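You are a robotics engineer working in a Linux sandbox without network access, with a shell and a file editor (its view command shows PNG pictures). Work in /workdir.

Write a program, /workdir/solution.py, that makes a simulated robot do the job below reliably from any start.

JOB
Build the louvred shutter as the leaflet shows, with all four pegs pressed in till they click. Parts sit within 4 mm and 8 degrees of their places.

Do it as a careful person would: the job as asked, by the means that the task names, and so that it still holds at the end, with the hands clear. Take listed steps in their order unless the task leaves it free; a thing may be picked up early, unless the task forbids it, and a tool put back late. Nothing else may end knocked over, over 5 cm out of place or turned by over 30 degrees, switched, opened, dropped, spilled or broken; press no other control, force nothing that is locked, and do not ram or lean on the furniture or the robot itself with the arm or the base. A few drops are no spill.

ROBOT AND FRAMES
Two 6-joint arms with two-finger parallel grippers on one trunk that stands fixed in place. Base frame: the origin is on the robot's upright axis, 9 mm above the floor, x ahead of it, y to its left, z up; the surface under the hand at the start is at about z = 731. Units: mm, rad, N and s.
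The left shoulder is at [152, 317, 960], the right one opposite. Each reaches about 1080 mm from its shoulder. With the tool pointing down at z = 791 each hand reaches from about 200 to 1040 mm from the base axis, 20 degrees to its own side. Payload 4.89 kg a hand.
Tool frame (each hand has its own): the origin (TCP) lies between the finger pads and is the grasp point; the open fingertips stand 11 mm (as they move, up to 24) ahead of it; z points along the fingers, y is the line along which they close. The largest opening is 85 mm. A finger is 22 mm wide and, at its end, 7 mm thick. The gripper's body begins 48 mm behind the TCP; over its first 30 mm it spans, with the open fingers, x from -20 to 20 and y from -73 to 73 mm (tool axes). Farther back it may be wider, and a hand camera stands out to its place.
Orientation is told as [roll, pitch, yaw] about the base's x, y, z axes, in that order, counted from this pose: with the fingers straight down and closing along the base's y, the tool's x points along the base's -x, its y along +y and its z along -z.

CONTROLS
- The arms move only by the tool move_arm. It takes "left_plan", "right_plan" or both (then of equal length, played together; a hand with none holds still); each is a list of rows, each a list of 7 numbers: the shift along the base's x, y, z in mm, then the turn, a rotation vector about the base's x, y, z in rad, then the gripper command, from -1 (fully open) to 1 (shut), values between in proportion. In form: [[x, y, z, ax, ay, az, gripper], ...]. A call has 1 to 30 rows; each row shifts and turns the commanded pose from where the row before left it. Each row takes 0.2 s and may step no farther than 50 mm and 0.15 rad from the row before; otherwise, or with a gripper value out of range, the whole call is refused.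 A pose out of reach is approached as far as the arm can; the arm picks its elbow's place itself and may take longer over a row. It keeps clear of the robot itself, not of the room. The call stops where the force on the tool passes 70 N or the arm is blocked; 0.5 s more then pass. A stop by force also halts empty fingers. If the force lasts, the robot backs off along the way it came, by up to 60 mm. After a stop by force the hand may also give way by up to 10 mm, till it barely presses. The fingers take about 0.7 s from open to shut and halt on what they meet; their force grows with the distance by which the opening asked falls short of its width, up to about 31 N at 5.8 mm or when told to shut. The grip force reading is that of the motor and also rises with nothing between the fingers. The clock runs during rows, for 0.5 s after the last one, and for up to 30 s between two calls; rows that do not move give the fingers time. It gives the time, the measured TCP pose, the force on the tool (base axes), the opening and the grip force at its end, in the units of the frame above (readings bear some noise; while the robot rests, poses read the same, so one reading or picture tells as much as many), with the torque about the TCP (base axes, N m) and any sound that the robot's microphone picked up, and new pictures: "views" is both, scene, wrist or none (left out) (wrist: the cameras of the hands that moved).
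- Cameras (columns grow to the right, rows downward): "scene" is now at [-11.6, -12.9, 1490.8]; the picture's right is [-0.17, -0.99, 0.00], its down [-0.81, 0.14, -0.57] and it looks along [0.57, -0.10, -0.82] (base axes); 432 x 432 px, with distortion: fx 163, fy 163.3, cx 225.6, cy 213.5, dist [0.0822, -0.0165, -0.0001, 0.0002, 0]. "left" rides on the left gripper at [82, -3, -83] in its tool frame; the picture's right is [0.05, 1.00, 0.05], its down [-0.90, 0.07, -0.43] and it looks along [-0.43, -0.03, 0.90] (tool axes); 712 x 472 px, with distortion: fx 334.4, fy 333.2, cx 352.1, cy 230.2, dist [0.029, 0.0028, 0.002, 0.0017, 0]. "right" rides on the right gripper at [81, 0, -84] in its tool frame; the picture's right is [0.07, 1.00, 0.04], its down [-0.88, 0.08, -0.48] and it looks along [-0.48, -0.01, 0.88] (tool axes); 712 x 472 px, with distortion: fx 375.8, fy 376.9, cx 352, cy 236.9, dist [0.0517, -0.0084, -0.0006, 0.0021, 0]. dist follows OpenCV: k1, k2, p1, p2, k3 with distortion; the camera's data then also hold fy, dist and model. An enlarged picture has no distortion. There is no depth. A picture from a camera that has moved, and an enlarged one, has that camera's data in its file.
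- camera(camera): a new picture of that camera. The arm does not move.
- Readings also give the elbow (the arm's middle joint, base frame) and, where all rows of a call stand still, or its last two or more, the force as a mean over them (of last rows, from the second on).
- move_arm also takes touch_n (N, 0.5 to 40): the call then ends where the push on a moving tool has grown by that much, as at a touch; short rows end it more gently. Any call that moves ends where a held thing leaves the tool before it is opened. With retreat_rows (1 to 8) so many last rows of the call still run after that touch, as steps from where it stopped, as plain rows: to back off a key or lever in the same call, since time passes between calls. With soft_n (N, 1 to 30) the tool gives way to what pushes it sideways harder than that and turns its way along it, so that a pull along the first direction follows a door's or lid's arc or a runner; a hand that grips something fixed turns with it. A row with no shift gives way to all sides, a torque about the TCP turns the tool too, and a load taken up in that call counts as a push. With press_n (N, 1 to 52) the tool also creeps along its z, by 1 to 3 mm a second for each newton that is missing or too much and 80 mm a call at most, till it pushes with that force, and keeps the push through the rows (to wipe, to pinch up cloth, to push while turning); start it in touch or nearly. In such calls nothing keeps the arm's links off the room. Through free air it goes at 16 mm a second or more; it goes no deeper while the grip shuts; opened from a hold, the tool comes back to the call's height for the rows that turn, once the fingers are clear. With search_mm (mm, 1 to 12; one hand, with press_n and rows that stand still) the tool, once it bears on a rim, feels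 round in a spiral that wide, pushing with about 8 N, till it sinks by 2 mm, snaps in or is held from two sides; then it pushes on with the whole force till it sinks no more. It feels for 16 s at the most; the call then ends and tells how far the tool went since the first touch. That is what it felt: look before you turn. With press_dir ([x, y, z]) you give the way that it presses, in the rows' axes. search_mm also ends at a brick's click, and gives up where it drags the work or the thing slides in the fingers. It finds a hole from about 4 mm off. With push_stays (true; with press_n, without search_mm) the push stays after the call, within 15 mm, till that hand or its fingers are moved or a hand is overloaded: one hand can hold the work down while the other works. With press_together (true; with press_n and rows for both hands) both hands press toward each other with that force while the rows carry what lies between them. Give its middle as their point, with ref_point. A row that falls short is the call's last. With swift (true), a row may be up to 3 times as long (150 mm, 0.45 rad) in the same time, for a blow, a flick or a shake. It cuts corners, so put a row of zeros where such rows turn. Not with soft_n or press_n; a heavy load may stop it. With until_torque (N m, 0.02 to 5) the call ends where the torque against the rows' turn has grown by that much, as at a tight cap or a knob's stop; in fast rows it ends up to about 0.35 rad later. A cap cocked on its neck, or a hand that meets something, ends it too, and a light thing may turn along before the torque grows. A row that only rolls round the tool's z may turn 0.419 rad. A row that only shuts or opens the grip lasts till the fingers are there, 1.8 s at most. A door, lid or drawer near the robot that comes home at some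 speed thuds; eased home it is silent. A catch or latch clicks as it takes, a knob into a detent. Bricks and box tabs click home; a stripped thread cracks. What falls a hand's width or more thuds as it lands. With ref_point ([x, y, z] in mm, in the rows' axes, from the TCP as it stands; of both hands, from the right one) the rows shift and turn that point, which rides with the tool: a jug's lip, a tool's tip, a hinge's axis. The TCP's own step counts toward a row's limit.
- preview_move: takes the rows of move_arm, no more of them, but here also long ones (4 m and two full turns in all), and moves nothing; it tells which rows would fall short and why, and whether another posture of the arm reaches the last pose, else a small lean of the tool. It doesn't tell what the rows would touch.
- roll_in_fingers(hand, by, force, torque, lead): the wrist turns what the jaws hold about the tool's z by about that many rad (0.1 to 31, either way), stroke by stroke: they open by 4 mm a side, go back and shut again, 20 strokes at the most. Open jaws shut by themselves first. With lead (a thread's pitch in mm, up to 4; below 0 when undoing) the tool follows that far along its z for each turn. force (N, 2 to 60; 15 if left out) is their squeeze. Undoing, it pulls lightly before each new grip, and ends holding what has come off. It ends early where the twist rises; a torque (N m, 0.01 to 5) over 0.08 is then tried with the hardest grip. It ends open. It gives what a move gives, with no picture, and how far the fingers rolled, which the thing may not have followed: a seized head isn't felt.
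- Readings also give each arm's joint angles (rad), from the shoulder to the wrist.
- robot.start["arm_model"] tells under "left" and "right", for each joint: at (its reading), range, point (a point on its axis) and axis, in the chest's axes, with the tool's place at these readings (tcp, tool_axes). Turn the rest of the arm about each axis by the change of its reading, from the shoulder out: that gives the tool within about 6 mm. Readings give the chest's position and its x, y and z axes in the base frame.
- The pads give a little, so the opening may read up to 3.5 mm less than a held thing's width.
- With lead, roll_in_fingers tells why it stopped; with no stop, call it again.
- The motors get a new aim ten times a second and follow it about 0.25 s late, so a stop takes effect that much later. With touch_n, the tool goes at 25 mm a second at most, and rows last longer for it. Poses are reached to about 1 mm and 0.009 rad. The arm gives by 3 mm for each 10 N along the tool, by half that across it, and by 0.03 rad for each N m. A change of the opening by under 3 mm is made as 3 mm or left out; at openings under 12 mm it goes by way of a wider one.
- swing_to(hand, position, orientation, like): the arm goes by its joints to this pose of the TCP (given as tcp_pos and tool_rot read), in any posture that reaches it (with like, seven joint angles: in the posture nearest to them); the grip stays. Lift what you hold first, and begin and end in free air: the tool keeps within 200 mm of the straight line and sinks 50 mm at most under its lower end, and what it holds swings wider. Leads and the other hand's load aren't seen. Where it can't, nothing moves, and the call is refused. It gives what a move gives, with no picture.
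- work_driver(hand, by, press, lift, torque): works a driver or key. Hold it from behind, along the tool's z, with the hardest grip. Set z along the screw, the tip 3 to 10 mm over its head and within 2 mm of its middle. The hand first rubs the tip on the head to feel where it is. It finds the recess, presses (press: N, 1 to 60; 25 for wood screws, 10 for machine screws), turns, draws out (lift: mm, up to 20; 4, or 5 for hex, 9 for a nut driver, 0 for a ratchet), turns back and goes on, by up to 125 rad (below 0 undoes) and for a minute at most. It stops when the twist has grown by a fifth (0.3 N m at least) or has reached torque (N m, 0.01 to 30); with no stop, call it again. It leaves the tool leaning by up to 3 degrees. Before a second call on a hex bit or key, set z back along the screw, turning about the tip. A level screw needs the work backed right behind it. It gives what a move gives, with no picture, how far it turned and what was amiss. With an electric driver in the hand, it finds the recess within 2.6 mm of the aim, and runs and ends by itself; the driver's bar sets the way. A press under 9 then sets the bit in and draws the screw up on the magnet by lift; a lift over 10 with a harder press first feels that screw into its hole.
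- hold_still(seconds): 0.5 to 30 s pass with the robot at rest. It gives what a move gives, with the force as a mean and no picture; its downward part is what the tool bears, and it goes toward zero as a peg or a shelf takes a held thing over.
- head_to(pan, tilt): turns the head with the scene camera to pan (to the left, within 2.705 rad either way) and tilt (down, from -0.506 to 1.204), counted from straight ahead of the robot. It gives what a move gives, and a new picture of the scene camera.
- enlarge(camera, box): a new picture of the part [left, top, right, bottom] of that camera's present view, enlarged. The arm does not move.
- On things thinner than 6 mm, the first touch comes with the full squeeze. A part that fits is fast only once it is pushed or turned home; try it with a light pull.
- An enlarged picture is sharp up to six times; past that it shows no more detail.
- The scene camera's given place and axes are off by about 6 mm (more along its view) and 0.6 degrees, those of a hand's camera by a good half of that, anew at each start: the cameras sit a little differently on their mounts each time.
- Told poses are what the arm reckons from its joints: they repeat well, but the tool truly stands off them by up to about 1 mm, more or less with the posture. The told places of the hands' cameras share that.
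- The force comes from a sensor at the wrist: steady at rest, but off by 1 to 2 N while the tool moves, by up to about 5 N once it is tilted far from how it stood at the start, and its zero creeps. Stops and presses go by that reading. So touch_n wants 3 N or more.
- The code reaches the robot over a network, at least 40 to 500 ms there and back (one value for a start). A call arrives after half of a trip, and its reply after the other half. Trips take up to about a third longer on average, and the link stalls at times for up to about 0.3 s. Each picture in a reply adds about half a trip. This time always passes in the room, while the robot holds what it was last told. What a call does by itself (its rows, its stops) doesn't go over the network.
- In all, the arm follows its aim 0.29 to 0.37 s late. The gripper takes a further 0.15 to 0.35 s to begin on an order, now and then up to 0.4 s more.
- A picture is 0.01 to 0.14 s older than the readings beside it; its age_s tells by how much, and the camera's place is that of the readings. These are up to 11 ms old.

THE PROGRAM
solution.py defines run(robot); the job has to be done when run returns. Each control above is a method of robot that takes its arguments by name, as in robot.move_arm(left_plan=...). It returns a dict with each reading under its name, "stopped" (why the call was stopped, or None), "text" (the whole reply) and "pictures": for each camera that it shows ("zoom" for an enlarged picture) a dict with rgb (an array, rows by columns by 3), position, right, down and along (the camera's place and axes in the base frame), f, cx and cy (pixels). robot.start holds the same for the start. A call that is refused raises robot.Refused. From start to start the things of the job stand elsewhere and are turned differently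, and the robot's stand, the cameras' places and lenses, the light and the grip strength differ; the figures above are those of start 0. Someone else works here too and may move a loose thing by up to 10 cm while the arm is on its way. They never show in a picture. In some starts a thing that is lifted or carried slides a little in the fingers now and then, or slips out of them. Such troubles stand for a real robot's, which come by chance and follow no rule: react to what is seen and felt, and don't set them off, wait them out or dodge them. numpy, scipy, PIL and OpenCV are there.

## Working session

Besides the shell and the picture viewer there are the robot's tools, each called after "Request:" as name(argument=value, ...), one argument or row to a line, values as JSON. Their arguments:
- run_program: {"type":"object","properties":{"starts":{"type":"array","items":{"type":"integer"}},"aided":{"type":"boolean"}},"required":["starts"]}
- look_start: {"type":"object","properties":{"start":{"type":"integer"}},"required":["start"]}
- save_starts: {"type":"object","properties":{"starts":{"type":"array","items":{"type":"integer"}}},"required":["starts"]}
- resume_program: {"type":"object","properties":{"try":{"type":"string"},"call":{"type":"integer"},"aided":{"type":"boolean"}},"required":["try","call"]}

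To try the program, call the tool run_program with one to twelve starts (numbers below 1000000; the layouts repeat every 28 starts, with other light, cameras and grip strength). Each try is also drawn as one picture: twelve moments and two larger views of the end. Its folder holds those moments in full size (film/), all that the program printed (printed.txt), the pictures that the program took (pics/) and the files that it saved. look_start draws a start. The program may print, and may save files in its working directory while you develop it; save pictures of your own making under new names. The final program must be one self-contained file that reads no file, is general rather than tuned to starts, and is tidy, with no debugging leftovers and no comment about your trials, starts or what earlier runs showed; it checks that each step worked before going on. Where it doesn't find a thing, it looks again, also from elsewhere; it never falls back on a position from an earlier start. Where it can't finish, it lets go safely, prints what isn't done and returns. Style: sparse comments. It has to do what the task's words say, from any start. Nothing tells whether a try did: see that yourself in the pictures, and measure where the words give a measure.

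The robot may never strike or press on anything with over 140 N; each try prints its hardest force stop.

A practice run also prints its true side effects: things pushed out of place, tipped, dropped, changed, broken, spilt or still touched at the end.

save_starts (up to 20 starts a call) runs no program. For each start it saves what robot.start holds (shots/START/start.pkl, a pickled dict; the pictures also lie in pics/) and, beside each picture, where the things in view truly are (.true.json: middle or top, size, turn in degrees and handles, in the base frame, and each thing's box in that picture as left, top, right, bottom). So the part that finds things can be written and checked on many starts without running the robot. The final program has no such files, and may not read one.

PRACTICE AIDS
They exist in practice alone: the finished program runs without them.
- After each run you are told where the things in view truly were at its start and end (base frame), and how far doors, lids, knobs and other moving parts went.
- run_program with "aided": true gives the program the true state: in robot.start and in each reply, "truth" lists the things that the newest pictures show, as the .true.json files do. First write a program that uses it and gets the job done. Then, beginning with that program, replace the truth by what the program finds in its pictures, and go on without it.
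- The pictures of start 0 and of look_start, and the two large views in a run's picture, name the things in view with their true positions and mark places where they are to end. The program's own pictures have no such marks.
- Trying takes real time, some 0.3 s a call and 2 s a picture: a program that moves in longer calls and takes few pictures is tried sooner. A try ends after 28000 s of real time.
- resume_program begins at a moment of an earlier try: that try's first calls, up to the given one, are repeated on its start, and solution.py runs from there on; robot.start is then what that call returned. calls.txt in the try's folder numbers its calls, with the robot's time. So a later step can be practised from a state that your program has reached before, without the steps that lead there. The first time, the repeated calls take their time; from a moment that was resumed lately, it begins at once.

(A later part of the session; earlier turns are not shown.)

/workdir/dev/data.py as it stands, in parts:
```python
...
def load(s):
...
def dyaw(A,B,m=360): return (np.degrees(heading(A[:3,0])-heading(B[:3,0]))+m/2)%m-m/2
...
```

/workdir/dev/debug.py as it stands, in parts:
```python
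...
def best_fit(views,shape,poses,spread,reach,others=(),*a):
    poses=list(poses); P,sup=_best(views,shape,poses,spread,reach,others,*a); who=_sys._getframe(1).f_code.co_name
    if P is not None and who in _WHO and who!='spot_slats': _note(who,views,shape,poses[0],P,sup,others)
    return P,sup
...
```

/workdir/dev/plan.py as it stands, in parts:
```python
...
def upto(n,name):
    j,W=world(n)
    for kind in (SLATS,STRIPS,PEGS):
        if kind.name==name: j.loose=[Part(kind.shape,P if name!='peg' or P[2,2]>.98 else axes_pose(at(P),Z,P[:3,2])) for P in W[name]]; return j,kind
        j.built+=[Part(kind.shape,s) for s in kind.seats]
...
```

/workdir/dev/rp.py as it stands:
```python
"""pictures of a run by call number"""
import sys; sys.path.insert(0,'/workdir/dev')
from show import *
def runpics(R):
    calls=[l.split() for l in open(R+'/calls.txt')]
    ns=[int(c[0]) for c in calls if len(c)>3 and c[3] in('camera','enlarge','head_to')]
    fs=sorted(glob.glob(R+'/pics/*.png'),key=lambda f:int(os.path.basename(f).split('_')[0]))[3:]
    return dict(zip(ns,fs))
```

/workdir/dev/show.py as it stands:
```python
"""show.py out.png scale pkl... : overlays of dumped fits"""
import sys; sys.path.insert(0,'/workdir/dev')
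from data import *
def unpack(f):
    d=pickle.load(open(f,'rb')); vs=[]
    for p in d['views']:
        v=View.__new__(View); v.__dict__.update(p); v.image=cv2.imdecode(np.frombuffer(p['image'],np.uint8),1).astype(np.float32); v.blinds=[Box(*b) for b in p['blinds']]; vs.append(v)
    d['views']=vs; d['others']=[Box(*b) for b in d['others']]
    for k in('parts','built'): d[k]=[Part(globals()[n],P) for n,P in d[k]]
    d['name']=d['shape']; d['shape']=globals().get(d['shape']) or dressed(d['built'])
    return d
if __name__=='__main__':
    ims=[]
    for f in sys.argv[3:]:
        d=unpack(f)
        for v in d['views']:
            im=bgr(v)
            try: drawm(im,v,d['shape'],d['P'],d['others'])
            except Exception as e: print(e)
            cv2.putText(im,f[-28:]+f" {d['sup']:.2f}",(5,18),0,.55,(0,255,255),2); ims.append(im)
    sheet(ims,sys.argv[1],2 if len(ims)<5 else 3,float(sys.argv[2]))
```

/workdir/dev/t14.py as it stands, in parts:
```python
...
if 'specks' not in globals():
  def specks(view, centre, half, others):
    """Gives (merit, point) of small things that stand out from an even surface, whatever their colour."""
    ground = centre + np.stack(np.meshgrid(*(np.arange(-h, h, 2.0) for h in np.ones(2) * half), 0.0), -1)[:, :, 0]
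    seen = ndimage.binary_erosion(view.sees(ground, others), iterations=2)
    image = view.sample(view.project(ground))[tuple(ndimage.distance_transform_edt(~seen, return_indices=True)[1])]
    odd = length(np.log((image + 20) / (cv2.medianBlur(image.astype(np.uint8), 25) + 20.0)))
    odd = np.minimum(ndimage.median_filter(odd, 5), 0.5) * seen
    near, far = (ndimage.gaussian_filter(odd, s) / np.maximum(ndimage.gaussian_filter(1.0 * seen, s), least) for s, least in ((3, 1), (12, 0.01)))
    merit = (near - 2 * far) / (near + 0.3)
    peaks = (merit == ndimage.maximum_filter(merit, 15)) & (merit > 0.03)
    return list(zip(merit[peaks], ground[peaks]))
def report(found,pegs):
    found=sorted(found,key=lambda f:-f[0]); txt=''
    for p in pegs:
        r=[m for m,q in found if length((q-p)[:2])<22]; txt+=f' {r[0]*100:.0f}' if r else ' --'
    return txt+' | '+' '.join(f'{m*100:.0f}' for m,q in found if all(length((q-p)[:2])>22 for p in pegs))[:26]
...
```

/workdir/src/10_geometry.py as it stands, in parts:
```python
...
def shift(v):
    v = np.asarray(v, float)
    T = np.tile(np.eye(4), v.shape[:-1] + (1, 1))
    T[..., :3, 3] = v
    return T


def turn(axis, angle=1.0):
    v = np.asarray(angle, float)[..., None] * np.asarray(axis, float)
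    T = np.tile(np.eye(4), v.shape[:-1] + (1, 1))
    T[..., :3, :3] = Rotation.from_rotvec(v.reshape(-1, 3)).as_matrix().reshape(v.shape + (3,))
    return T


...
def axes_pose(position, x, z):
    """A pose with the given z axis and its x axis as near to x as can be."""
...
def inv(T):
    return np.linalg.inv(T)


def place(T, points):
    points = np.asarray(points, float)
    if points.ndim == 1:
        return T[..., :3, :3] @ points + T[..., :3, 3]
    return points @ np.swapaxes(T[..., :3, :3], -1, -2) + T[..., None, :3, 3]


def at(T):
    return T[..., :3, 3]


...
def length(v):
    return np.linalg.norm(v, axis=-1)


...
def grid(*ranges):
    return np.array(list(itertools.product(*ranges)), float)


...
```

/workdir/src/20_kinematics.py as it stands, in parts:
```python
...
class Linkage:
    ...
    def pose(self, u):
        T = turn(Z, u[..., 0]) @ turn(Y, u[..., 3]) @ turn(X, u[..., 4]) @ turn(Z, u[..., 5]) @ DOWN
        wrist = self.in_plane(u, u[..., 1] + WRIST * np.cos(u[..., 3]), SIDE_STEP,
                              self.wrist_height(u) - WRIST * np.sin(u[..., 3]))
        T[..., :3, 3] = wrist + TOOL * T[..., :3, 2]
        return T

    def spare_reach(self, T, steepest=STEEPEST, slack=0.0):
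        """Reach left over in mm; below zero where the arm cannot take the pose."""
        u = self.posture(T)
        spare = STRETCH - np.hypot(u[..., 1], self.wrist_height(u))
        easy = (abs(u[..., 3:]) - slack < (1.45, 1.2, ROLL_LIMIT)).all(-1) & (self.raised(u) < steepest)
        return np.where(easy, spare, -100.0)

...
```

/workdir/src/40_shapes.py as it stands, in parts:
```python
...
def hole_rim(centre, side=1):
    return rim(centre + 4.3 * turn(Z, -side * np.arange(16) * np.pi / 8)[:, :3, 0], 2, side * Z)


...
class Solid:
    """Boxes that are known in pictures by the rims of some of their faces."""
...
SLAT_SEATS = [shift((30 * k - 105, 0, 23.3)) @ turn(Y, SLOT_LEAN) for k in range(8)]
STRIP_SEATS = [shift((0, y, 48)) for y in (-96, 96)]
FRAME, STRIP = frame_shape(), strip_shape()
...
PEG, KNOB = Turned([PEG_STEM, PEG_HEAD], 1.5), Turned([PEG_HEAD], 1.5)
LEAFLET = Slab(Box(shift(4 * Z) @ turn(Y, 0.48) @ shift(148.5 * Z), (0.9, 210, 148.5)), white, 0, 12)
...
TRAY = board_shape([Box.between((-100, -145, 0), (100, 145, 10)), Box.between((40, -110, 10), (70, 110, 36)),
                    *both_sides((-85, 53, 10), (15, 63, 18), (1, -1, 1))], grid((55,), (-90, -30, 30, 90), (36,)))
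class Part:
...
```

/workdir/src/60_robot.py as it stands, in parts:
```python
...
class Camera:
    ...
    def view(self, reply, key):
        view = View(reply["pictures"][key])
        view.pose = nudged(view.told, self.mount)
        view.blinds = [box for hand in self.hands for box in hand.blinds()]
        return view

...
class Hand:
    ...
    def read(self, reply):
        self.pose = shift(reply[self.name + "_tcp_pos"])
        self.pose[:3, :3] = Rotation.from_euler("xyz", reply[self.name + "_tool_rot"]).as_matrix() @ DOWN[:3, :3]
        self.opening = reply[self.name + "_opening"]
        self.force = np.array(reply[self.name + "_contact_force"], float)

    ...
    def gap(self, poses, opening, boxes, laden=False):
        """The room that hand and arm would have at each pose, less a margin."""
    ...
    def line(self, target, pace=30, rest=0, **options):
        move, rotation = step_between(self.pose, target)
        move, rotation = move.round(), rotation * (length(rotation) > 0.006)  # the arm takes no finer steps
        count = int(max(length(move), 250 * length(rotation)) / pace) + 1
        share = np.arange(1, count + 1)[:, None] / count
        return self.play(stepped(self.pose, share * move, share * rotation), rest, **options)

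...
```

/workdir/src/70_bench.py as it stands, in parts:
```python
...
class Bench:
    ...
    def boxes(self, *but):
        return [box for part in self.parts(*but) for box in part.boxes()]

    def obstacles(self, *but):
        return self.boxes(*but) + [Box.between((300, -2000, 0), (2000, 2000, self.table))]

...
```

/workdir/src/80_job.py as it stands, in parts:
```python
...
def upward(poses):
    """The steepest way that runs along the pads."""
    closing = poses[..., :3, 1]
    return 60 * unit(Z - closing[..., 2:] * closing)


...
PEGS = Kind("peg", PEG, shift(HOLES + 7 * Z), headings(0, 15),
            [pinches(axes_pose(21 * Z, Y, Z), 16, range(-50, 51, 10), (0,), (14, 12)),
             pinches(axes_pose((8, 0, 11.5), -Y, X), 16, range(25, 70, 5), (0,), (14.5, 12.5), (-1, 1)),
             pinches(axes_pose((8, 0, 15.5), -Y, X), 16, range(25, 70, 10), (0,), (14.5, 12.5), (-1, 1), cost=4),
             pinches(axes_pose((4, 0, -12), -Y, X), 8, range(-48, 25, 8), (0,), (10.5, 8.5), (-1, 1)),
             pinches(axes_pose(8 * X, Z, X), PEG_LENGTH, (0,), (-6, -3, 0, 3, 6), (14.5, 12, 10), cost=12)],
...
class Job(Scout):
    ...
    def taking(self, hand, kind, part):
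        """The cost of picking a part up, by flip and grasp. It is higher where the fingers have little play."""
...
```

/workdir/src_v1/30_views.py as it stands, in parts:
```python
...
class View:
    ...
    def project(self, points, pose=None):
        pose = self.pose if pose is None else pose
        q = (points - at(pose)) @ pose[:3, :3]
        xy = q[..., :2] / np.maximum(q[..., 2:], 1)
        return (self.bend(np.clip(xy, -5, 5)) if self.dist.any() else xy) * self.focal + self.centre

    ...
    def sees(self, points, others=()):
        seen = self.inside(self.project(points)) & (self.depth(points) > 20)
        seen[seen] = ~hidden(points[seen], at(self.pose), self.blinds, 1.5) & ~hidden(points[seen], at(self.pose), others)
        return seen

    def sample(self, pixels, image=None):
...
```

View /workdir/v/a.png

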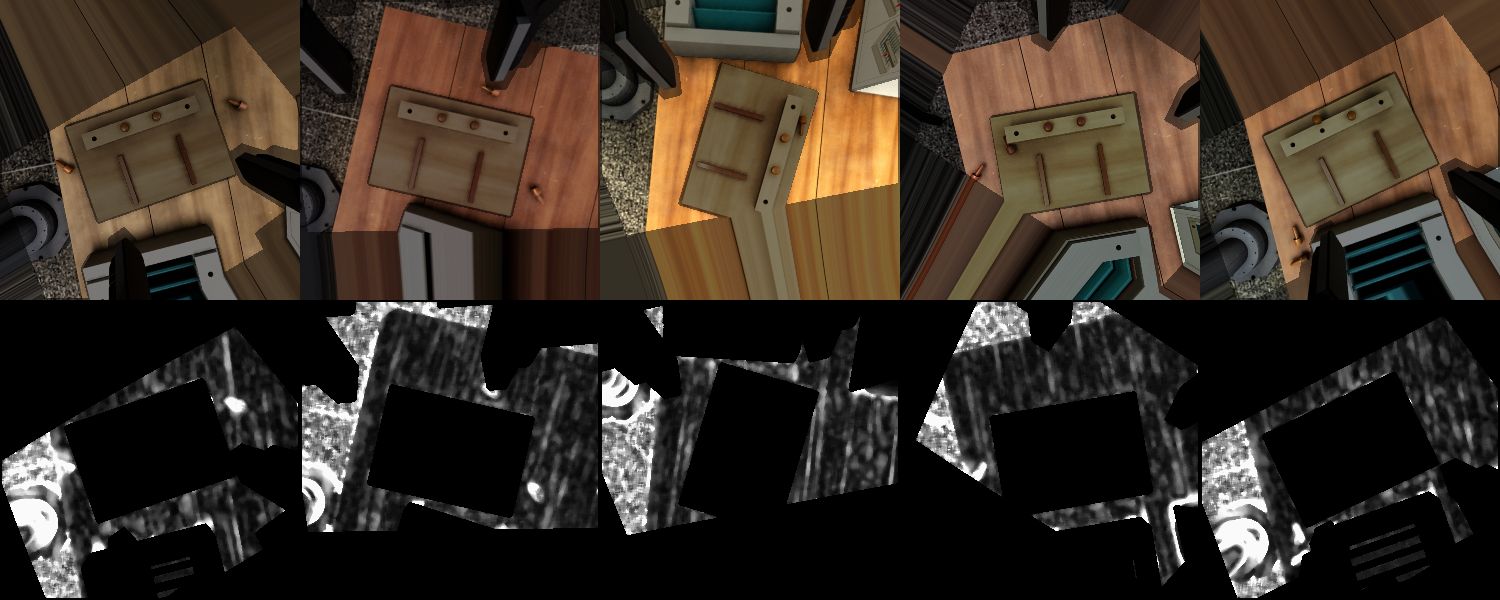

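```bash
cd /workdir/dev && export OMP_NUM_THREADS=1 OPENBLAS_NUM_THREADS=1 && python - <<'E'
import re
s=open('t14.py').read()
a=s.index("  def specks"); b=s.index("def report")
s=s[:a]+'''  def specks(view, centre, half, others):
    """Gives (merit, point) of small things that stand out from a surface, whatever their colour. Grain and seams don't."""
    ends = (14 * turn(Z, np.arange(12) * np.pi / 12)[:, :2, 0]).round().astype(int)
    strokes = [cv2.line(np.zeros((29, 29), np.uint8), (14 + end).tolist(), (14 - end).tolist(), 1) for end in ends]

    def jutting(values):
        return np.min([cv2.morphologyEx(values, cv2.MORPH_TOPHAT, stroke) for stroke in strokes], 0)

    ground = centre + np.stack(np.meshgrid(*(np.arange(-h, h, 2.0) for h in np.ones(2) * half), 0.0), -1)[:, :, 0]
    shade = cv2.GaussianBlur(np.log(view.sample(view.project(ground)) + 20), None, 0.8)
    merit = jutting(cv2.GaussianBlur(np.minimum(length(jutting(shade) + jutting(-shade)), 0.5), None, 3))
    merit *= view.sees(ground, others)
    peaks = (merit == ndimage.maximum_filter(merit, 15)) & (merit > 0.03)
    return list(zip(merit[peaks], ground[peaks]))
'''+s[b:]
s=s.replace('tz+8','tz+12')
open('t14.py','w').write(s)
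E
python t14.py
```

```text
112 41 32 | 34 32 32 30 30 28 26 25 25  1s
113 33 35 | 40 33 32 30 28 28 27 27 24  1s
114 20 21 | 30 30 29 26 25 23 22 19 17  1s
115 22 7 | 37 26 25 23 22 22 22 22 20  1s
116 25 31 | 35 34 27 27 25 23 22 22 22  1s
117 23 36 | 34 34 32 31 28 25 24 23 23  1s
118 10 35 | 33 24 24 24 22 22 21 21 21  1s
119 37 31 | 41 34 30 29 29 24 24 24 22  1s
120 24 -- | 35 31 30 27 26 24 24 22 21  1s
121 32 22 | 37 36 34 30 29 28 26 26 24  1s
122 37 34 | 39 34 31 28 27 27 24 24 23  1s
123 38 27 | 41 38 34 33 30 30 26 24 22  1s
125 34 16 | 38 33 29 29 28 27 26 25 25  1s
126 37 38 | 36 35 32 31 30 30 28 25 24  1s
127 41 -- | 30 29 27 26 25 23 20 20 19  1s
128 38 -- | 36 26 26 23 22 22 21 20 20  1s
129 23 31 | 34 29 23 23 18 17 16 16 16  1s
130 37 16 | 30 30 27 27 24 23 22 22 22  1s
131 17 21 | 33 31 31 29 28 26 24 23 21  1s
132 35 37 | 39 35 33 33 32 28 26 26 26  1s
133 21 36 | 36 28 27 27 26 25 23 23 22  1s
134 25 23 | 38 34 34 31 26 24 23 22 22  1s
135 31 31 | 37 36 27 25 25 24 23 23 23  1s
136 31 36 | 41 36 34 29 28 23 22 22 21  1s
137 37 41 | 41 34 32 30 28 27 27 25 24  1s
139 6 27 | 31 28 27 26 25 24 23 22 22  1s
/014_start2 15 | 24 19 17 16 13 12 12 11 11  0s
/017_start0 40 19 | 25 19 14 14 14 13 13 13 12  0s
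/017_start1 33 30 | 22 19 17 16 15 14 13 12 12  0s
017_start14 21 36 | 20 16 16 15 13 13 12 11 11  0s
017_start15 31 | 27 20 18 17 15 13 13 12 11  0s
017_start16 | 15 14 14 12 12 12 12 12 12  0s
017_start18 -- -- | 33 31 12 12 11 10 10 10 10  0s
/017_start4 15 30 | 27 24 20 13 13 13 13 12 12  0s
/017_start6 17 | 21 20 20 17 17 14 13 13 13  0s
017_start65 24 34 | 18 16 14 14 14 14 13 13 13  0s
```

```bash
cd /workdir && export OMP_NUM_THREADS=1 OPENBLAS_NUM_THREADS=1 && grep -h "fit confirm_peg" runs/01[4-7]*/log.txt | python -c "
import sys,re
a=[];b=[]
for l in sys.stdin:
    m=re.search(r'PEG (\S+) .*?(true \[([^\]]*)\])?\s*$',l); t=m[3] and max(abs(float(x)) for x in m[3].split())
    (a if t and t<10 else b).append(m[1])
print(sorted(a)[:14],sorted(b))"; cat dev/plan.py | cut -c1-240; cat src/20_kinematics.py
```

```text
['0.51', '0.55', '0.64', '0.69', '0.70', '0.76', '0.79', '0.80', '0.82', '0.82', '0.84', '0.86', '0.86', '0.86'] ['0.25', '0.28', '0.32', '0.63']
"""planner-only dry run on the true layout: plan.py KINDS N..."""
import sys; sys.path.insert(0,'/workdir/dev')
from data import *
import time
Ws=pickle.load(open('dev/worlds.pkl','rb'))
class R:
    Refused=KeyError
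def world(n):
    r=R(); r.start=pickle.load(open(f'shots/{n}/start.pkl','rb')); j=Job(r); W=Ws[n]
    j.frame=Part(FRAME,W['F']); j.table=W['F'][2,3]
    j.fixtures={sh:Part(sh,W[k]) for sh,k in((LEAFLET,'leaf'),(TRAY,'tray'),(RACK,'rack'))}
    return j,W
def upto(n,name):
    j,W=world(n)
    for kind in (SLATS,STRIPS,PEGS):
        if kind.name==name: j.loose=[Part(kind.shape,P if name!='peg' or P[2,2]>.98 else axes_pose(at(P),Z,P[:3,2])) for P in W[name]]; return j,kind
        j.built+=[Part(kind.shape,s) for s in kind.seats]
def one(a):
    n,names=a; out=[]; t=time.time()
    for name in names:
        j,kind=upto(n,name); o=[]
        try:
            for k in range(len(kind.seats)):
                seats=kind.seats[k:]; hand,part,g=j.plan_pick(kind,seats); w=kind.widths[g]; T=part.pose@kind.grasps[g]
                s=f"{hand.name[0]}{np.degrees(np.arccos(-T[2,2])):.0f}"+(f"g{hand.gap(T[None],w+6,j.obstacles(part))[0]:.1f}" if name!='slat' else ''); j.loose.remove(part)
                for passes in range(4):
                    hand.load,hand.hold,hand.width=kind.shape,inv(kind.grasps[g]),kind.widths[g]
                    if hand.width==kind.width:
                        (c,),(goal,)=j.homing(hand,kind,seats[0],kind.grasps[g][None])
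                        if np.isfinite(c): break
                    if passes==3: raise Setback('out of reach')
                    if hand.width==38: s+='L'; g=0; continue
                    _,f,g=j.plan_handover(hand,kind,seats[0]); hand.load=None; hand=j.other(hand); s+='H'
                hand.load=None; T=j.frame.pose@seats[0]@goal@kind.grasps[g]
                o.append(s+f">{np.degrees(np.arccos(-T[2,2])):.0f}"); j.built.append(Part(kind.shape,seats[0]))
        except Setback as e: o.append('FAIL '+str(e))
        out.append(' '.join(o))
    print(n,' | '.join(out),f'{time.time()-t:.0f}s',flush=True)
if __name__=='__main__':
    from multiprocessing import Pool
    Pool(2).map(one,[(int(a),sys.argv[1].split(',')) for a in sys.argv[2:] or sorted(Ws)],1)
# -------------------------------------------------------------- kinematics

DOWN = np.diag([-1.0, 1.0, -1.0, 1.0])
UPPER_ARM, FOREARM, SIDE_STEP, WRIST, TOOL = 425.4, 391.9, 134.1, 100.0, 242.3
STRETCH = UPPER_ARM + FOREARM - 8
ROLL_LIMIT = 3.0
STEEPEST = 1.38  # keeps the elbows ahead of the trunk
WIDEST = 85.2
CAMERA_BODY = Box.between((40, -36, -135), (104, 36, -72))


def fingertip(opening):
    """How far the fingertips stand ahead of the TCP."""
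    return np.interp(opening, (0, 21, 43, 64, 85), (24.2, 24.3, 22.3, 18.0, 11.0))


def hand_spheres(opening):
    w, t = opening / 2, fingertip(opening)
    rows = [(x, w + y, t - z, 1) for x in (-10, -5, 0, 5, 10) for y in (1, 6.5) for z in (1, 6, 12, 22, 36)
            if z == 1 or abs(x) != 5]
    rows += [(x, w + y, t - z, 4) for x in (-4, 4) for y, z in ((9.5, 21), (10.5, 30), (14, 39))]
    rows += [(x, w + 25.5, t - 51, 7) for x in (-9, 0, 9)]
    knuckle = np.interp(opening, (0, 85), (55, 63)), np.interp(opening, (0, 85), (-63, -87))
    rows += [(x, *knuckle, 9) for x in (-11, 11)]
    rows += [(x, (knuckle[0] + w + 25.5) / 2, (knuckle[1] + t - 51) / 2, 8) for x in (-11, 11)]
    rows += [(x, y, z, 8) for x in (-13, 13) for y, z in ((w + 8, t - 46), (14, -54))]
    rows += [(x, -y, z, r) for x, y, z, r in rows]
    rows += [(0, 0, -100, 40), (0, 0, -135, 43), (0, 0, -175, 45)]
    rows += [(84, -14, -92, 22), (84, 14, -92, 22), (58, 0, -118, 22)]
    rows = np.array(rows, float)
    return rows[:, :3], rows[:, 3]


def hand_boxes(opening):
    """The gripper's outline, for telling what it hides."""
    w, t = opening / 2, fingertip(opening)
    boxes = [Box.between((-20, -66, -95), (20, 66, -62)), Box.between((-38, -42, -300), (38, 42, -78))]
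    for s in (-1, 1):
        boxes += [Box.between((-11, s * w, t - 38), (11, s * (w + 7.5), t)),
                  Box.between((-8, s * (w + 6), t - 40), (8, s * (w + 16), t - 14)),
                  Box.between((-19, s * (w + 1), -60), (19, s * (w + 33), t - 37)),
                  Box.between((-19, s * 14, -70), (19, s * min(w + 52, 74), t - 54))]
    return boxes


class Linkage:
    """One arm's geometry.

    A posture is (pan, wrist distance, TCP height, pitch, lean, roll).
    """

    def __init__(self, side, shoulder):
        self.side, self.shoulder = side, np.asarray(shoulder, float)

    def posture(self, T):
        wrist = at(T) - TOOL * T[..., :3, 2] - self.shoulder
        out = np.sqrt(np.maximum(length(wrist[..., :2]) ** 2 - SIDE_STEP ** 2, 1))
        pan = heading(wrist) + self.side * np.arctan2(SIDE_STEP, out)
        M = turn(Z, -pan) @ T @ DOWN
        pitch = np.arctan2(M[..., 0, 2], M[..., 2, 2])
        lean = np.arcsin(np.clip(-M[..., 1, 2], -1, 1))
        roll = np.arctan2(M[..., 1, 0], M[..., 1, 1])
        return np.stack([pan, out - WRIST * np.cos(pitch), T[..., 2, 3], pitch, lean, roll], -1)

    def wrist_height(self, u):
        pitch, lean = u[..., 3], u[..., 4]
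        return u[..., 2] + TOOL * np.cos(pitch) * np.cos(lean) + WRIST * np.sin(pitch) - self.shoulder[2]

    def raised(self, u):
        """The upper arm's angle above the horizontal."""
        out, up = u[..., 1], self.wrist_height(u)
        d = np.clip(np.hypot(out, up), 50, UPPER_ARM + FOREARM - 0.1)
        return np.arctan2(up, out) + np.arccos((d * d + UPPER_ARM ** 2 - FOREARM ** 2) / (2 * d * UPPER_ARM))

    def in_plane(self, u, out, inward, up):
        c, s = np.cos(u[..., 0]), np.sin(u[..., 0])
        return self.shoulder + np.stack([out * c + self.side * inward * s, out * s - self.side * inward * c, up], -1)

    def pose(self, u):
        T = turn(Z, u[..., 0]) @ turn(Y, u[..., 3]) @ turn(X, u[..., 4]) @ turn(Z, u[..., 5]) @ DOWN
        wrist = self.in_plane(u, u[..., 1] + WRIST * np.cos(u[..., 3]), SIDE_STEP,
                              self.wrist_height(u) - WRIST * np.sin(u[..., 3]))
        T[..., :3, 3] = wrist + TOOL * T[..., :3, 2]
        return T

    def spare_reach(self, T, steepest=STEEPEST, slack=0.0):
        """Reach left over in mm; below zero where the arm cannot take the pose."""
        u = self.posture(T)
        spare = STRETCH - np.hypot(u[..., 1], self.wrist_height(u))
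        easy = (abs(u[..., 3:]) - slack < (1.45, 1.2, ROLL_LIMIT)).all(-1) & (self.raised(u) < steepest)
        return np.where(easy, spare, -100.0)

    def route(self, postures):
        u = np.concatenate([np.linspace(a, b, int((abs(b - a) / (0.03, 20, 20, 0.06, 0.06, 0.1)).max()) + 2)
                            for a, b in zip(postures, postures[1:])])
        farthest = np.sqrt(np.maximum((STRETCH + 4) ** 2 - self.wrist_height(u) ** 2, 1))
        u[1:-1, 1] = np.minimum(u[:, 1], farthest)[1:-1]
        return self.pose(u)

    def spheres(self, T):
        u = self.posture(T)
        out, up = u[..., 1], self.wrist_height(u)
        elbow_out, elbow_up = UPPER_ARM * np.cos(self.raised(u)), UPPER_ARM * np.sin(self.raised(u))
        balls = [(at(T) - back * T[..., :3, 2], 54) for back in (215, 262)]
        balls += [(self.in_plane(u, out + k * np.cos(u[..., 3]), SIDE_STEP, up - k * np.sin(u[..., 3])), 54) for k in (-20, 40)]
        balls += [(self.in_plane(u, out, inward, up), 54) for inward in (70, -10)]
        for k in np.linspace(0, 0.85, 6):
            balls += [(self.in_plane(u, elbow_out + k * (out - elbow_out), 7, elbow_up + k * (up - elbow_up)), 70 - 25 * k),
                      (self.in_plane(u, (1 - k) * elbow_out, 138, (1 - k) * elbow_up), 75)]
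        return np.stack([b[0] for b in balls], -2), np.array([b[1] for b in balls], float)


def paced(poses, pace):
    """Poses for evenly timed rows along a path, slower at both ends."""
    move, rotation = step_between(poses[:-1], poses[1:])
    run = np.r_[0, np.cumsum(np.maximum(length(move) / pace, length(rotation) * 330 / pace) + 1e-6)]
    count = int(run[-1]) + 3
    speed = np.minimum(np.minimum(np.arange(count), np.arange(count)[::-1]) + 1, 3)
    marks = np.interp(np.cumsum(speed) / speed.sum() * run[-1], run, np.arange(len(run)))
    k = np.minimum(marks.astype(int), len(move) - 1)
    share = (marks - k)[:, None]
    return stepped(poses[k], share * move[k], share * rotation[k])
```

```bash
cd /workdir && export OMP_NUM_THREADS=1 OPENBLAS_NUM_THREADS=1 && python dev/show.py v/a.png 0.6 runs/017_start14/f982_confirm_peg.pkl runs/017_start14/f738_confirm_peg.pkl runs/017_start16/f375_pick.pkl runs/017_start14/f264_follow_frame.pkl; cd dev; python - <<'E'
from plan import *
from show import unpack
for n in sorted(Ws):
    j,kind=upto(n,'peg'); o=[]
    for p in j.loose:
        if p.pose[2,2]>.7: continue
        c=np.array([j.taking(h,PEGS,p) for h in j.hands]).min(1)
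        o.append(str(at(p.pose).round().astype(int)[:2])+' '+' '.join(f"{w}:"+'/'.join(str(np.isfinite(c[h][PEGS.widths==w]).sum()) for h in (0,1)) for w in (16,8,38)))
    print(n,' | '.join(o),flush=True)
E
```

```text
0 [ 883 -544] 16:0/0 8:0/37 38:0/15 | [ 538 -420] 16:0/26 8:0/31 38:0/12
1 [ 967 -214] 16:0/0 8:0/6 38:0/11 | [739 -10] 16:18/7 8:40/40 38:0/15
2 [837 319] 16:0/0 8:40/6 38:0/0 | [ 766 -446] 16:0/48 8:0/2 38:0/3
3 [ 838 -270] 16:0/40 8:0/2 38:0/0 | [ 983 -149] 16:0/0 8:0/8 38:0/7
4 [ 566 -370] 16:0/2 8:26/40 38:0/8 | [ 560 -421] 16:0/0 8:2/36 38:5/0
5 [ 631 -438] 16:0/48 8:0/2 38:0/0 | [ 800 -480] 16:0/34 8:0/33 38:0/6
6 [ 761 -429] 16:0/8 8:0/14 38:0/10 | [998 -28] 16:0/0 8:0/5 38:0/0
7 [ 799 -500] 16:0/15 8:0/36 38:0/10 | [ 740 -228] 16:7/7 8:8/34 38:2/0
8 [ 545 -570] 16:0/44 8:0/40 38:0/15 | [ 853 -599] 16:0/0 8:0/0 38:0/15
9 [ 803 -476] 16:0/34 8:0/28 38:0/12 | [ 661 -354] 16:0/8 8:0/0 38:0/0
10 [ 836 -471] 16:0/3 8:0/0 38:0/1 | [ 992 -490] 16:0/0 8:0/22 38:0/8
11 [ 726 -341] 16:0/22 8:0/38 38:5/15 | [ 995 -228] 16:0/0 8:0/7 38:0/0
13 [ 985 -332] 16:0/38 8:0/12 38:0/10 | [ 725 -353] 16:0/38 8:0/34 38:5/15
14 [ 981 -458] 16:0/0 8:0/30 38:0/13 | [1077 -247] 16:0/12 8:0/0 38:0/0
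15 [ 974 -315] 16:0/0 8:0/23 38:0/8 | [924 409] 16:0/0 8:2/0 38:3/0
16 [ 691 -478] 16:0/32 8:0/40 38:0/15 | [ 826 -448] 16:0/0 8:0/0 38:0/11
17 [825 459] 16:11/0 8:4/0 38:10/0 | [ 907 -186] 16:0/0 8:2/12 38:0/15
18 [ 580 -412] 16:23/41 8:2/37 38:0/15 | [ 645 -468] 16:0/3 8:0/0 38:0/2
19 [ 627 -117] 16:44/40 8:35/35 38:15/15 | [ 643 -386] 16:4/2 8:14/36 38:0/5
20 [ 761 -335] 16:0/34 8:9/39 38:0/15 | [ 988 -288] 16:0/20 8:0/14 38:0/12
21 [ 849 -397] 16:0/9 8:0/0 38:0/0 | [ 999 -444] 16:0/0 8:0/22 38:0/8
22 [ 571 -315] 16:0/0 8:15/40 38:0/0 | [ 712 -470] 16:0/38 8:0/0 38:0/0
23 [ 895 -530] 16:0/23 8:0/0 38:0/15 | [ 622 -257] 16:38/38 8:16/28 38:15/15
24 [ 962 -127] 16:0/0 8:0/6 38:0/12 | [1036 -206] 16:0/0 8:0/2 38:0/6
25 [ 750 -501] 16:0/29 8:0/39 38:0/15 | [ 868 -510] 16:0/25 8:0/39 38:0/0
27 [ 973 -302] 16:0/27 8:0/12 38:0/3 | [ 622 -173] 16:18/18 8:38/38 38:15/15
```

View /workdir/v/a.png

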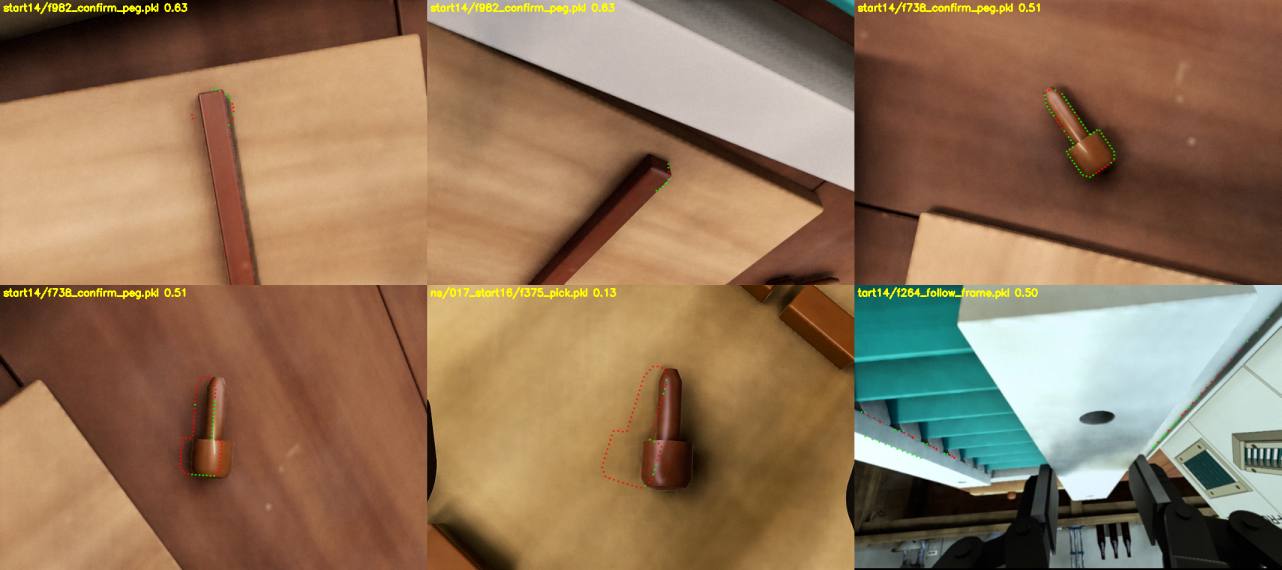

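```bash
cd /workdir/dev && export OMP_NUM_THREADS=1 OPENBLAS_NUM_THREADS=1 && python - <<'E'
from plan import *
import show
j,kind=upto(14,'peg')
d=pickle.load(open('runs/017_start14/f872_confirm_peg.pkl','rb'))
print(j.table,d['table']); P=d['P']; print(P)
print([ (at(p.pose),p.pose[:3,2]) for p in j.loose if p.pose[0,3]>1050])
for n,Q in d['parts']:
    if n in('LEAFLET','TRAY','RACK'): print(n,at(Q),at(j.fixtures[globals()[n]].pose),dyaw(Q,j.fixtures[globals()[n]].pose)); j.fixtures[globals()[n]].pose=Q
j.table=d['table']; j.frame.pose=d['parts'][0][1]
p=Part(PEG,axes_pose(at(P),Z,P[:3,2])); j.loose=[p]; h=j.hands[1]
T=p.pose@PEGS.grasps
r=h.linkage.spare_reach(T); r2=h.linkage.spare_reach(shift(upward(T))@T)
for g in np.where(r>-10)[0]:
    print(g,PEGS.widths[g],round(r[g]),round(r2[g]),[h.gap(T[g][None],PEGS.widths[g]+4,b).round(1) for b in (j.obstacles()[-1:],j.fixtures[TRAY].boxes(),j.fixtures[LEAFLET].boxes(),j.frame.boxes())]) if h.gap(T[g][None],20,j.obstacles()[-1:])>-5 else 0
E
```

```text
731.0 743.5981952908999
[[   0.01    0.88   -0.48 1076.36]
 [   0.01   -0.48   -0.88 -248.74]
 [  -1.      0.     -0.01  752.22]
 [   0.      0.      0.      1.  ]]
[(array([1077.11, -247.18,  740.54]), array([-0.49, -0.87, -0.  ]))]
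LEAFLET [1035.55   30.6   746.12] [1035.35   31.49  734.1 ] -0.10185847235163692
TRAY [ 902.31 -337.2   743.63] [ 902. -337.  731.] -0.08928783131364071
RACK [771.66 305.04 742.82] [774. 292. 731.] -0.0038733734677407483
19 16 -1 3 [array([-4.3]), array([3.2]), array([60.]), array([60.])]
40 16 -9 -8 [array([3.9]), array([14.4]), array([60.]), array([60.])]
41 16 -9 -8 [array([3.9]), array([-27.5]), array([60.]), array([60.])]
42 16 -7 -3 [array([1.9]), array([10.4]), array([60.]), array([60.])]
44 16 -5 -2 [array([3.9]), array([12.4]), array([60.]), array([60.])]
45 16 -5 -2 [array([-3.2]), array([-35.9]), array([60.]), array([60.])]
46 16 -5 0 [array([1.9]), array([2.4]), array([60.]), array([60.])]
48 16 -3 2 [array([3.9]), array([3.7]), array([60.]), array([60.])]
50 16 -6 1 [array([1.9]), array([-15.1]), array([60.]), array([60.])]
52 16 -4 3 [array([3.9]), array([-12.1]), array([60.]), array([60.])]
66 16 -8 -7 [array([1.8]), array([12.]), array([60.]), array([60.])]
67 16 -8 -7 [array([1.8]), array([-29.5]), array([60.]), array([60.])]
68 16 -7 -6 [array([3.8]), array([12.5]), array([60.]), array([60.])]
69 16 -7 -6 [array([3.8]), array([-27.5]), array([60.]), array([60.])]
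70 16 -3 2 [array([1.9]), array([1.5]), array([60.]), array([60.])]
72 16 -1 4 [array([3.8]), array([3.1]), array([60.]), array([60.])]
```

```bash
cd /workdir/dev && export OMP_NUM_THREADS=1 OPENBLAS_NUM_THREADS=1 && cat > t16.py <<'E'
from rp import *
import re
from multiprocessing import Pool
LAID=Solid(STRIP.boxes,white,[hole_rim(np.array((x,0,6))) for x in (-100,100)])
def one(f):
    d=pickle.load(open(f,'rb'))
    if not(d['shape']=='STRIP' or d['shape']=='SLAT' and len(d['built'])==7): return
    d=unpack(f); seat=d['pose'] if d['name']=='STRIP' else d['pose']@inv(SLAT_SEATS[7])@STRIP_SEATS[0]
    P,s=best_fit(d['views'],LAID,seat@shift(grid((0,-6,6),(0,-6,6),(0,))),(2,2,1,0.01,0.01,0.02),4,d['others'],0.85)
    tr=[place(inv(seat),np.array(t['centre'])) for t in d['truth'] if 'strip' in t['name']]; t=min(tr,key=length) if tr else np.full(3,99.)
    return f"{f[14:-12]}: {s:.2f} "+(f"{at(inv(seat)@P)-t} ".replace('  ',' ') if length(t)<12 else 'NONE')
if __name__=='__main__':
    np.set_printoptions(precision=0)
    print('; '.join(r for r in Pool(2).map(one,sorted(glob.glob('runs/017*/f*_sitting.pkl'))) if r))
E
python t16.py; cd ..; sed -n '138,152p' runs/017_start8/log.txt | cut -c1-150; sed -n '212,254p' runs/017_start24/log.txt | cut -c1-150 | grep -v "  !"
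```

```text
0/f199: 0.93 NONE; 0/f230: 0.86 [-0. -1. -0.] ; 0/f251: 0.84 [ 0. -1. -0.] ; 1/f196: 0.83 NONE; 1/f228: 0.99 [-0. 1. 0.] ; 1/f246: 0.93 [-0. 1. 0.] ; 1/f358: 0.95 [-0. 1. 0.] ; 13/f206: 0.94 NONE; 13/f237: 0.30 NONE; 13/f241: 0.34 NONE; 13/f271: 0.98 [ 0. -1. -0.] ; 13/f289: 0.33 NONE; 13/f293: 0.99 [ 0. -0. -0.] ; 13/f295: 0.30 NONE; 13/f330: 0.91 [-0. -1. 0.] ; 13/f334: 0.90 [-0. -1. 0.] ; 13/f336: 0.90 [-0. -1. -0.] ; 13/f359: 0.91 [-1. -1. 0.] ; 14/f195: 0.40 NONE; 14/f226: 0.98 [ 0. -1. 0.] ; 14/f273: 0.96 [ 1. -1. -1.] ; 14/f277: 0.98 [ 0. -1. -0.] ; 14/f279: 0.96 [ 1. -1. -0.] ; 14/f300: 0.97 [ 0. -1. -1.] ; 14/f304: 0.99 [ 0. -1. -0.] ; 14/f306: 0.97 [ 0. -1. -0.] ; 14/f325: 0.99 [ 1. -1. -1.] ; 15/f224: 0.89 NONE; 15/f253: 0.86 NONE; 15/f287: 0.86 [-0. 0. -1.] ; 15/f291: 0.94 [-0. 1. -1.] ; 15/f320: 0.94 [-0. 0. -0.] ; 16/f210: 0.46 NONE; 16/f241: 0.97 [-1. 0. 1.] ; 16/f260: 0.96 [-0. -0. 1.] ; 18/f341: 0.92 NONE; 18/f372: 0.88 [ 1. 0. -0.] ; 18/f390: 0.89 [ 0. -0. -0.] ; 24/f243: 0.34 NONE; 24/f247: 0.33 NONE; 24/f285: 0.91 NONE; 24/f317: 0.92 [ 0. -0. -1.] ; 24/f336: 0.98 [1. 0. 0.] ; 24/f340: 0.98 [1. 0. 0.] ; 24/f342: 0.96 [ 1. -0. 0.] ; 24/f392: 0.93 [ 0. -0. -1.] ; 24/f399: 0.99 [ 1. -0. 0.] ; 24/f401: 0.99 [ 1. -0. 0.] ; 24/f452: 0.47 NONE; 4/f201: 0.92 NONE; 4/f232: 0.92 [-0. 0. -1.] ; 4/f252: 0.92 [-1. -0. -0.] ; 6/f197: 0.59 NONE; 6/f228: 0.97 [ 0. 0. -1.] ; 6/f246: 0.98 [ 0. 0. -0.] ; 65/f236: 0.81 NONE; 65/f267: 0.97 [-0. -1. -1.] ; 65/f285: 0.97 [-0. 0. -0.] ; 8/f200: 0.83 NONE; 8/f231: 0.98 [-0. 0. 0.] ; 8/f235: 0.98 [-0. 0. -0.] 
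[220 498s r677]   fit check_hold STRIP 0.91 d [ 0.  -0.  -0.2] r[-0.  -0.1  0. ] true [ 0.7 -0.2 -0.1]
[222 504s r686]   fit check_hold STRIP 0.91 d [-0.  -0.4 -0.1] r[ 0.1 -0.1 -0.1] true [-0.3  0.9  0.3]
[222 504s r686]   fit follow_frame WORK 0.81 d [0.2 0.5 0.5] r[0. 0. 0.] 
[224 509s r692] feel left [-0.  -0.5 -0.1] F[-0.5 -0.3  0.5] load [  2.4 -94.   53. ]
[225 510s r696] feel left [ 0.2  0.5 -0.2] F[-0.1 -0.3  0.5] load [ -0.7 -94.2  53.1]
[226 512s r700] feel left [ 0.1 -0.8  0.7] F[ 0.1 -0.6 -0.6] load [ -1.3 -94.2  48.7]
[227 513s r703] feel left [ 0.6  0.1 -0.6] F[ 0.3  0.8 -0.4] load [  0.1 -96.6  50. ]
[228 515s r706] jaws right 47 -> 47.3 at [ 668.5 -203.   817.7] tilt 10 cam [0.  1.  0.2]
[231 519s r710]   fit follow_frame WORK 0.89 d [-0.3 -0.   0.2] r[ 0.1  0.  -0. ] 
[231 519s r711]   fit sitting STRIP 0.51 d [ 0.3 -0.4  0.8] r[-0.5  0.1  0.1] true [ 0.2 -0.7 -0.6]
[231 519s r711] SETBACK fill the strip does not sit in its place
[233 522s r714]   fit follow_frame WORK 0.58 d [-0.  -0.1  0. ] r[-0.   0.1  0. ] 
[235 525s r718]   fit follow_frame WORK 0.90 d [ 0.1  0.1 -0.2] r[ 0.1  0.  -0. ] 
[235 525s r718]   fit sitting STRIP 0.51 d [ 0.3 -0.4  0.7] r[-0.5  0.1  0.1] true [ 0.1 -0.6 -0.2]
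[244 542s r738]   fit find_strips STRIP 0.93 d [-0.2 -0.2 -0.4] r[ 1.2 -0.1 -0. ] true [-0.8  0.3  0. ]
[322 710s r1012] feel left [ 0.4 -0.4 -0. ] F[-0.1  1.   0.3]
[323 711s r1014] jaws left 0 -> 40.0 at [ 811.4 -213.3  788.2] tilt 40 cam [-0.8 -0.1 -0.6]
[325 713s r1019]   fit check_hold STRIP 0.88 d [-0.5 -0.8  0.5] r[ 0.  -0.1 -0.2] true [-0.9  0.5 -0.3]
[327 720s r1029]   fit check_hold STRIP 0.64 d [ 0.9 -0.2 -0.2] r[-0.5 -0.2 -0.1] true [ 0.7  0.9 -0.2]
[327 720s r1029]   fit follow_frame WORK 0.73 d [1.  0.8 1.2] r[-0.   0.  -0.3] 
[329 725s r1036] feel left [-0.  -0.2 -0.7] F[-0.5  0.4  1.2] load [ 2.8 94.1 54.5]
[330 726s r1041] feel left [0.1 0.2 1.3] F[-0.5  0.1  0. ] load [-1.  93.9 52.6]
[331 728s r1046] feel left [ 0.4 -0.4 -1. ] F[-0.7  1.3  0.6] load [-0.9 93.6 51.4]
[332 729s r1050] feel left [-0.   0.2  0.1] F[-0.7  0.3  0.5] load [ 0.2 95.9 50.2]
[333 731s r1053] jaws left 47 -> 47.4 at [891.2  88.4 812.2] tilt 40 cam [-0.2  0.7 -0.6]
[336 736s r1059]   fit follow_frame WORK 0.63 d [0.3 0.5 0.6] r[ 0.1 -0.2  0. ] 
[336 736s r1059]   fit sitting STRIP 0.75 d [ 0.3 -1.6  0.9] r[-0.1  0.1  0.2] true [-0.8  0.2 -0.5]
[336 736s r1059] SETBACK fill the strip does not sit in its place
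[338 739s r1063]   fit follow_frame WORK 0.63 d [-0.3 -1.   1. ] r[ 0.  -0.   0.3] 
[340 742s r1067]   fit follow_frame WORK 0.72 d [-0.2  2.6  0.5] r[-0.1  0.  -0.3] 
[340 742s r1067]   fit sitting STRIP 0.87 d [ 0.6 -1.1  1.2] r[-0.7  0.1 -0.5] true [-0.7 -0.  -0.8]
[342 744s r1070]   fit follow_frame WORK 0.53 d [ 0.1  1.3 -0.1] r[-0.1 -0.  -0.3] 
[342 744s r1070]   fit sitting STRIP 0.86 d [ 1.  -2.4  1.6] r[-0.8  0.1 -0.2] true [-0.7 -0.  -0.6]
[351 762s r1091]   fit find_strips STRIP 0.39 d [-7.4 14.4 15.9] r[16.3 -0.2  0.5] true [ -69.1  319.7 -194. ]
[361 780s r1118]   fit stray STRIP 0.00 d [0. 0. 0.] r[0. 0. 0.] true [-150.1  361.    49. ]
[361 780s r1118] stray none
[372 811s r1161]   fit stray STRIP 0.85 d [90.1 18.9 49.7] r[  2.3  -1.8 -77.9] true [-0.2 -0.4 -0.6]
[372 811s r1161] stray [897.4  59.9 788.6] r[  2.3  -1.8 -77.9]
[372 811s r1161] find STRIP missing 0 [711  20 789] [897  60 789]
[372 811s r1163] plan_pick right [711.2  20.4 788.6] grasp 78 [15.   0.  21.6] w40 tilt 1 cam [ 0.2 -1.  -0. ]
[376 835s r1182]   fit pick STRIP 0.87 d [-0.8 -0.6 -0.5] r[ 0.  -0.1 -0. ] true [ 0.1  0.5 -0. ]
[378 840s r1186] feel left [-0.   0.4  0. ] F[-0.3  0.5  0.7]
[379 843s r1192] jaws right 0 -> 40.0 at [713.8   6.  809.9] tilt 1 cam [ 0.2 -1.  -0. ]
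[381 845s r1198]   fit check_hold STRIP 0.82 d [-0.1 -0.2 -0.5] r[-0.2 -0.1  0. ] true [0.4 0.6 1.5]
[383 847s r1202]   fit check_hold STRIP 0.90 d [-0.1 -0.3  0. ] r[ 0.  -0.1 -0. ] true [0.1 0.8 0.9]
[383 847s r1202]   fit follow_frame WORK 0.71 d [-0.8 -4.8  0.4] r[ 0.  -0.   0.7] 
[385 852s r1208] feel left [-0.3 -0.1 -0.6] F[0.2 0.2 0.8] load [ -3.  -93.7  53.4]
[386 853s r1213] feel left [ 0.2 -0.5 -0.1] F[0.  0.9 1.8] load [  0.6 -93.9  53. ]
[387 854s r1219] feel left [-0.5  0.1  0.2] F[-0.4  0.4  0.5] load [  0.5 -93.6  49.2]
[388 856s r1223] feel left [0.5 0.3 0.1] F[0.3 0.3 0.7] load [  0.2 -96.7  49.2]
[389 857s r1226] jaws right 47 -> 47.4 at [711.8   5.1 810.2] tilt 0 cam [ 0.2 -1.  -0. ]
[392 861s r1231]   fit follow_frame WORK 0.87 d [ 0.1  0.5 -0.3] r[-0. -0.  0.] 
[392 861s r1231]   fit sitting STRIP 0.83 d [ 1.  -0.5  0.8] r[-0.4  0.3 -0. ] true [-0.5  0.2  0.5]
[392 861s r1231] fill DONE 9
[392 861s r1232] plan_pick left [897.4  59.9 788.6] grasp 94 [33.   0.  23.1] w40 tilt 10 cam [-0.2  1.  -0.2]
[395 873s r1242]   fit pick STRIP 0.38 d [ 2.1 -1.   1.4] r[ 0.1 -0.  -0.3] true [-1.9  1.4 -2. ]
[395 873s r1242] SETBACK pick the strip is not where it was
[397 876s r1246]   fit follow_frame WORK 0.67 d [ 0.7 -0.2  0.9] r[-0. -0. -0.] 
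```

```bash
cd /workdir/dev && export OMP_NUM_THREADS=1 OPENBLAS_NUM_THREADS=1 && sed -i 's|^    return f"{f\[14.*|    return f"{f[14:-12]}: {s:.2f} {at(inv(seat)@P)}" if length(t)>12 else None|' t16.py && python t16.py; cd ..; R=runs/017_start24; python dev/show.py v/a.png 1 $R/f336_follow_frame.pkl $R/f340_follow_frame.pkl $R/f342_follow_frame.pkl $R/f395_pick.pkl
```

```text
0/f199: 0.93 [-3.  2. -0.]; 1/f196: 0.83 [-3.  2. -0.]; 13/f206: 0.94 [-3.  2. -0.]; 13/f237: 0.30 [-7.  0. -0.]; 13/f241: 0.34 [-3.  0. -0.]; 13/f289: 0.33 [-6. -0. -0.]; 13/f295: 0.30 [-4. -0.  0.]; 14/f195: 0.40 [ 5.  2. -0.]; 15/f224: 0.89 [-3.  2. -0.]; 15/f253: 0.86 [-3.  2. -0.]; 16/f210: 0.46 [ 5.  2. -0.]; 18/f341: 0.92 [-3.  2. -0.]; 24/f243: 0.34 [-3.  2. -0.]; 24/f247: 0.33 [-3.  5. -0.]; 24/f285: 0.91 [-3.  2. -0.]; 24/f452: 0.47 [-6.  0. -0.]; 4/f201: 0.92 [-3.  2. -0.]; 6/f197: 0.59 [-3.  5. -0.]; 65/f236: 0.81 [-4.  2. -0.]; 8/f200: 0.83 [-4.  2. -0.]
```

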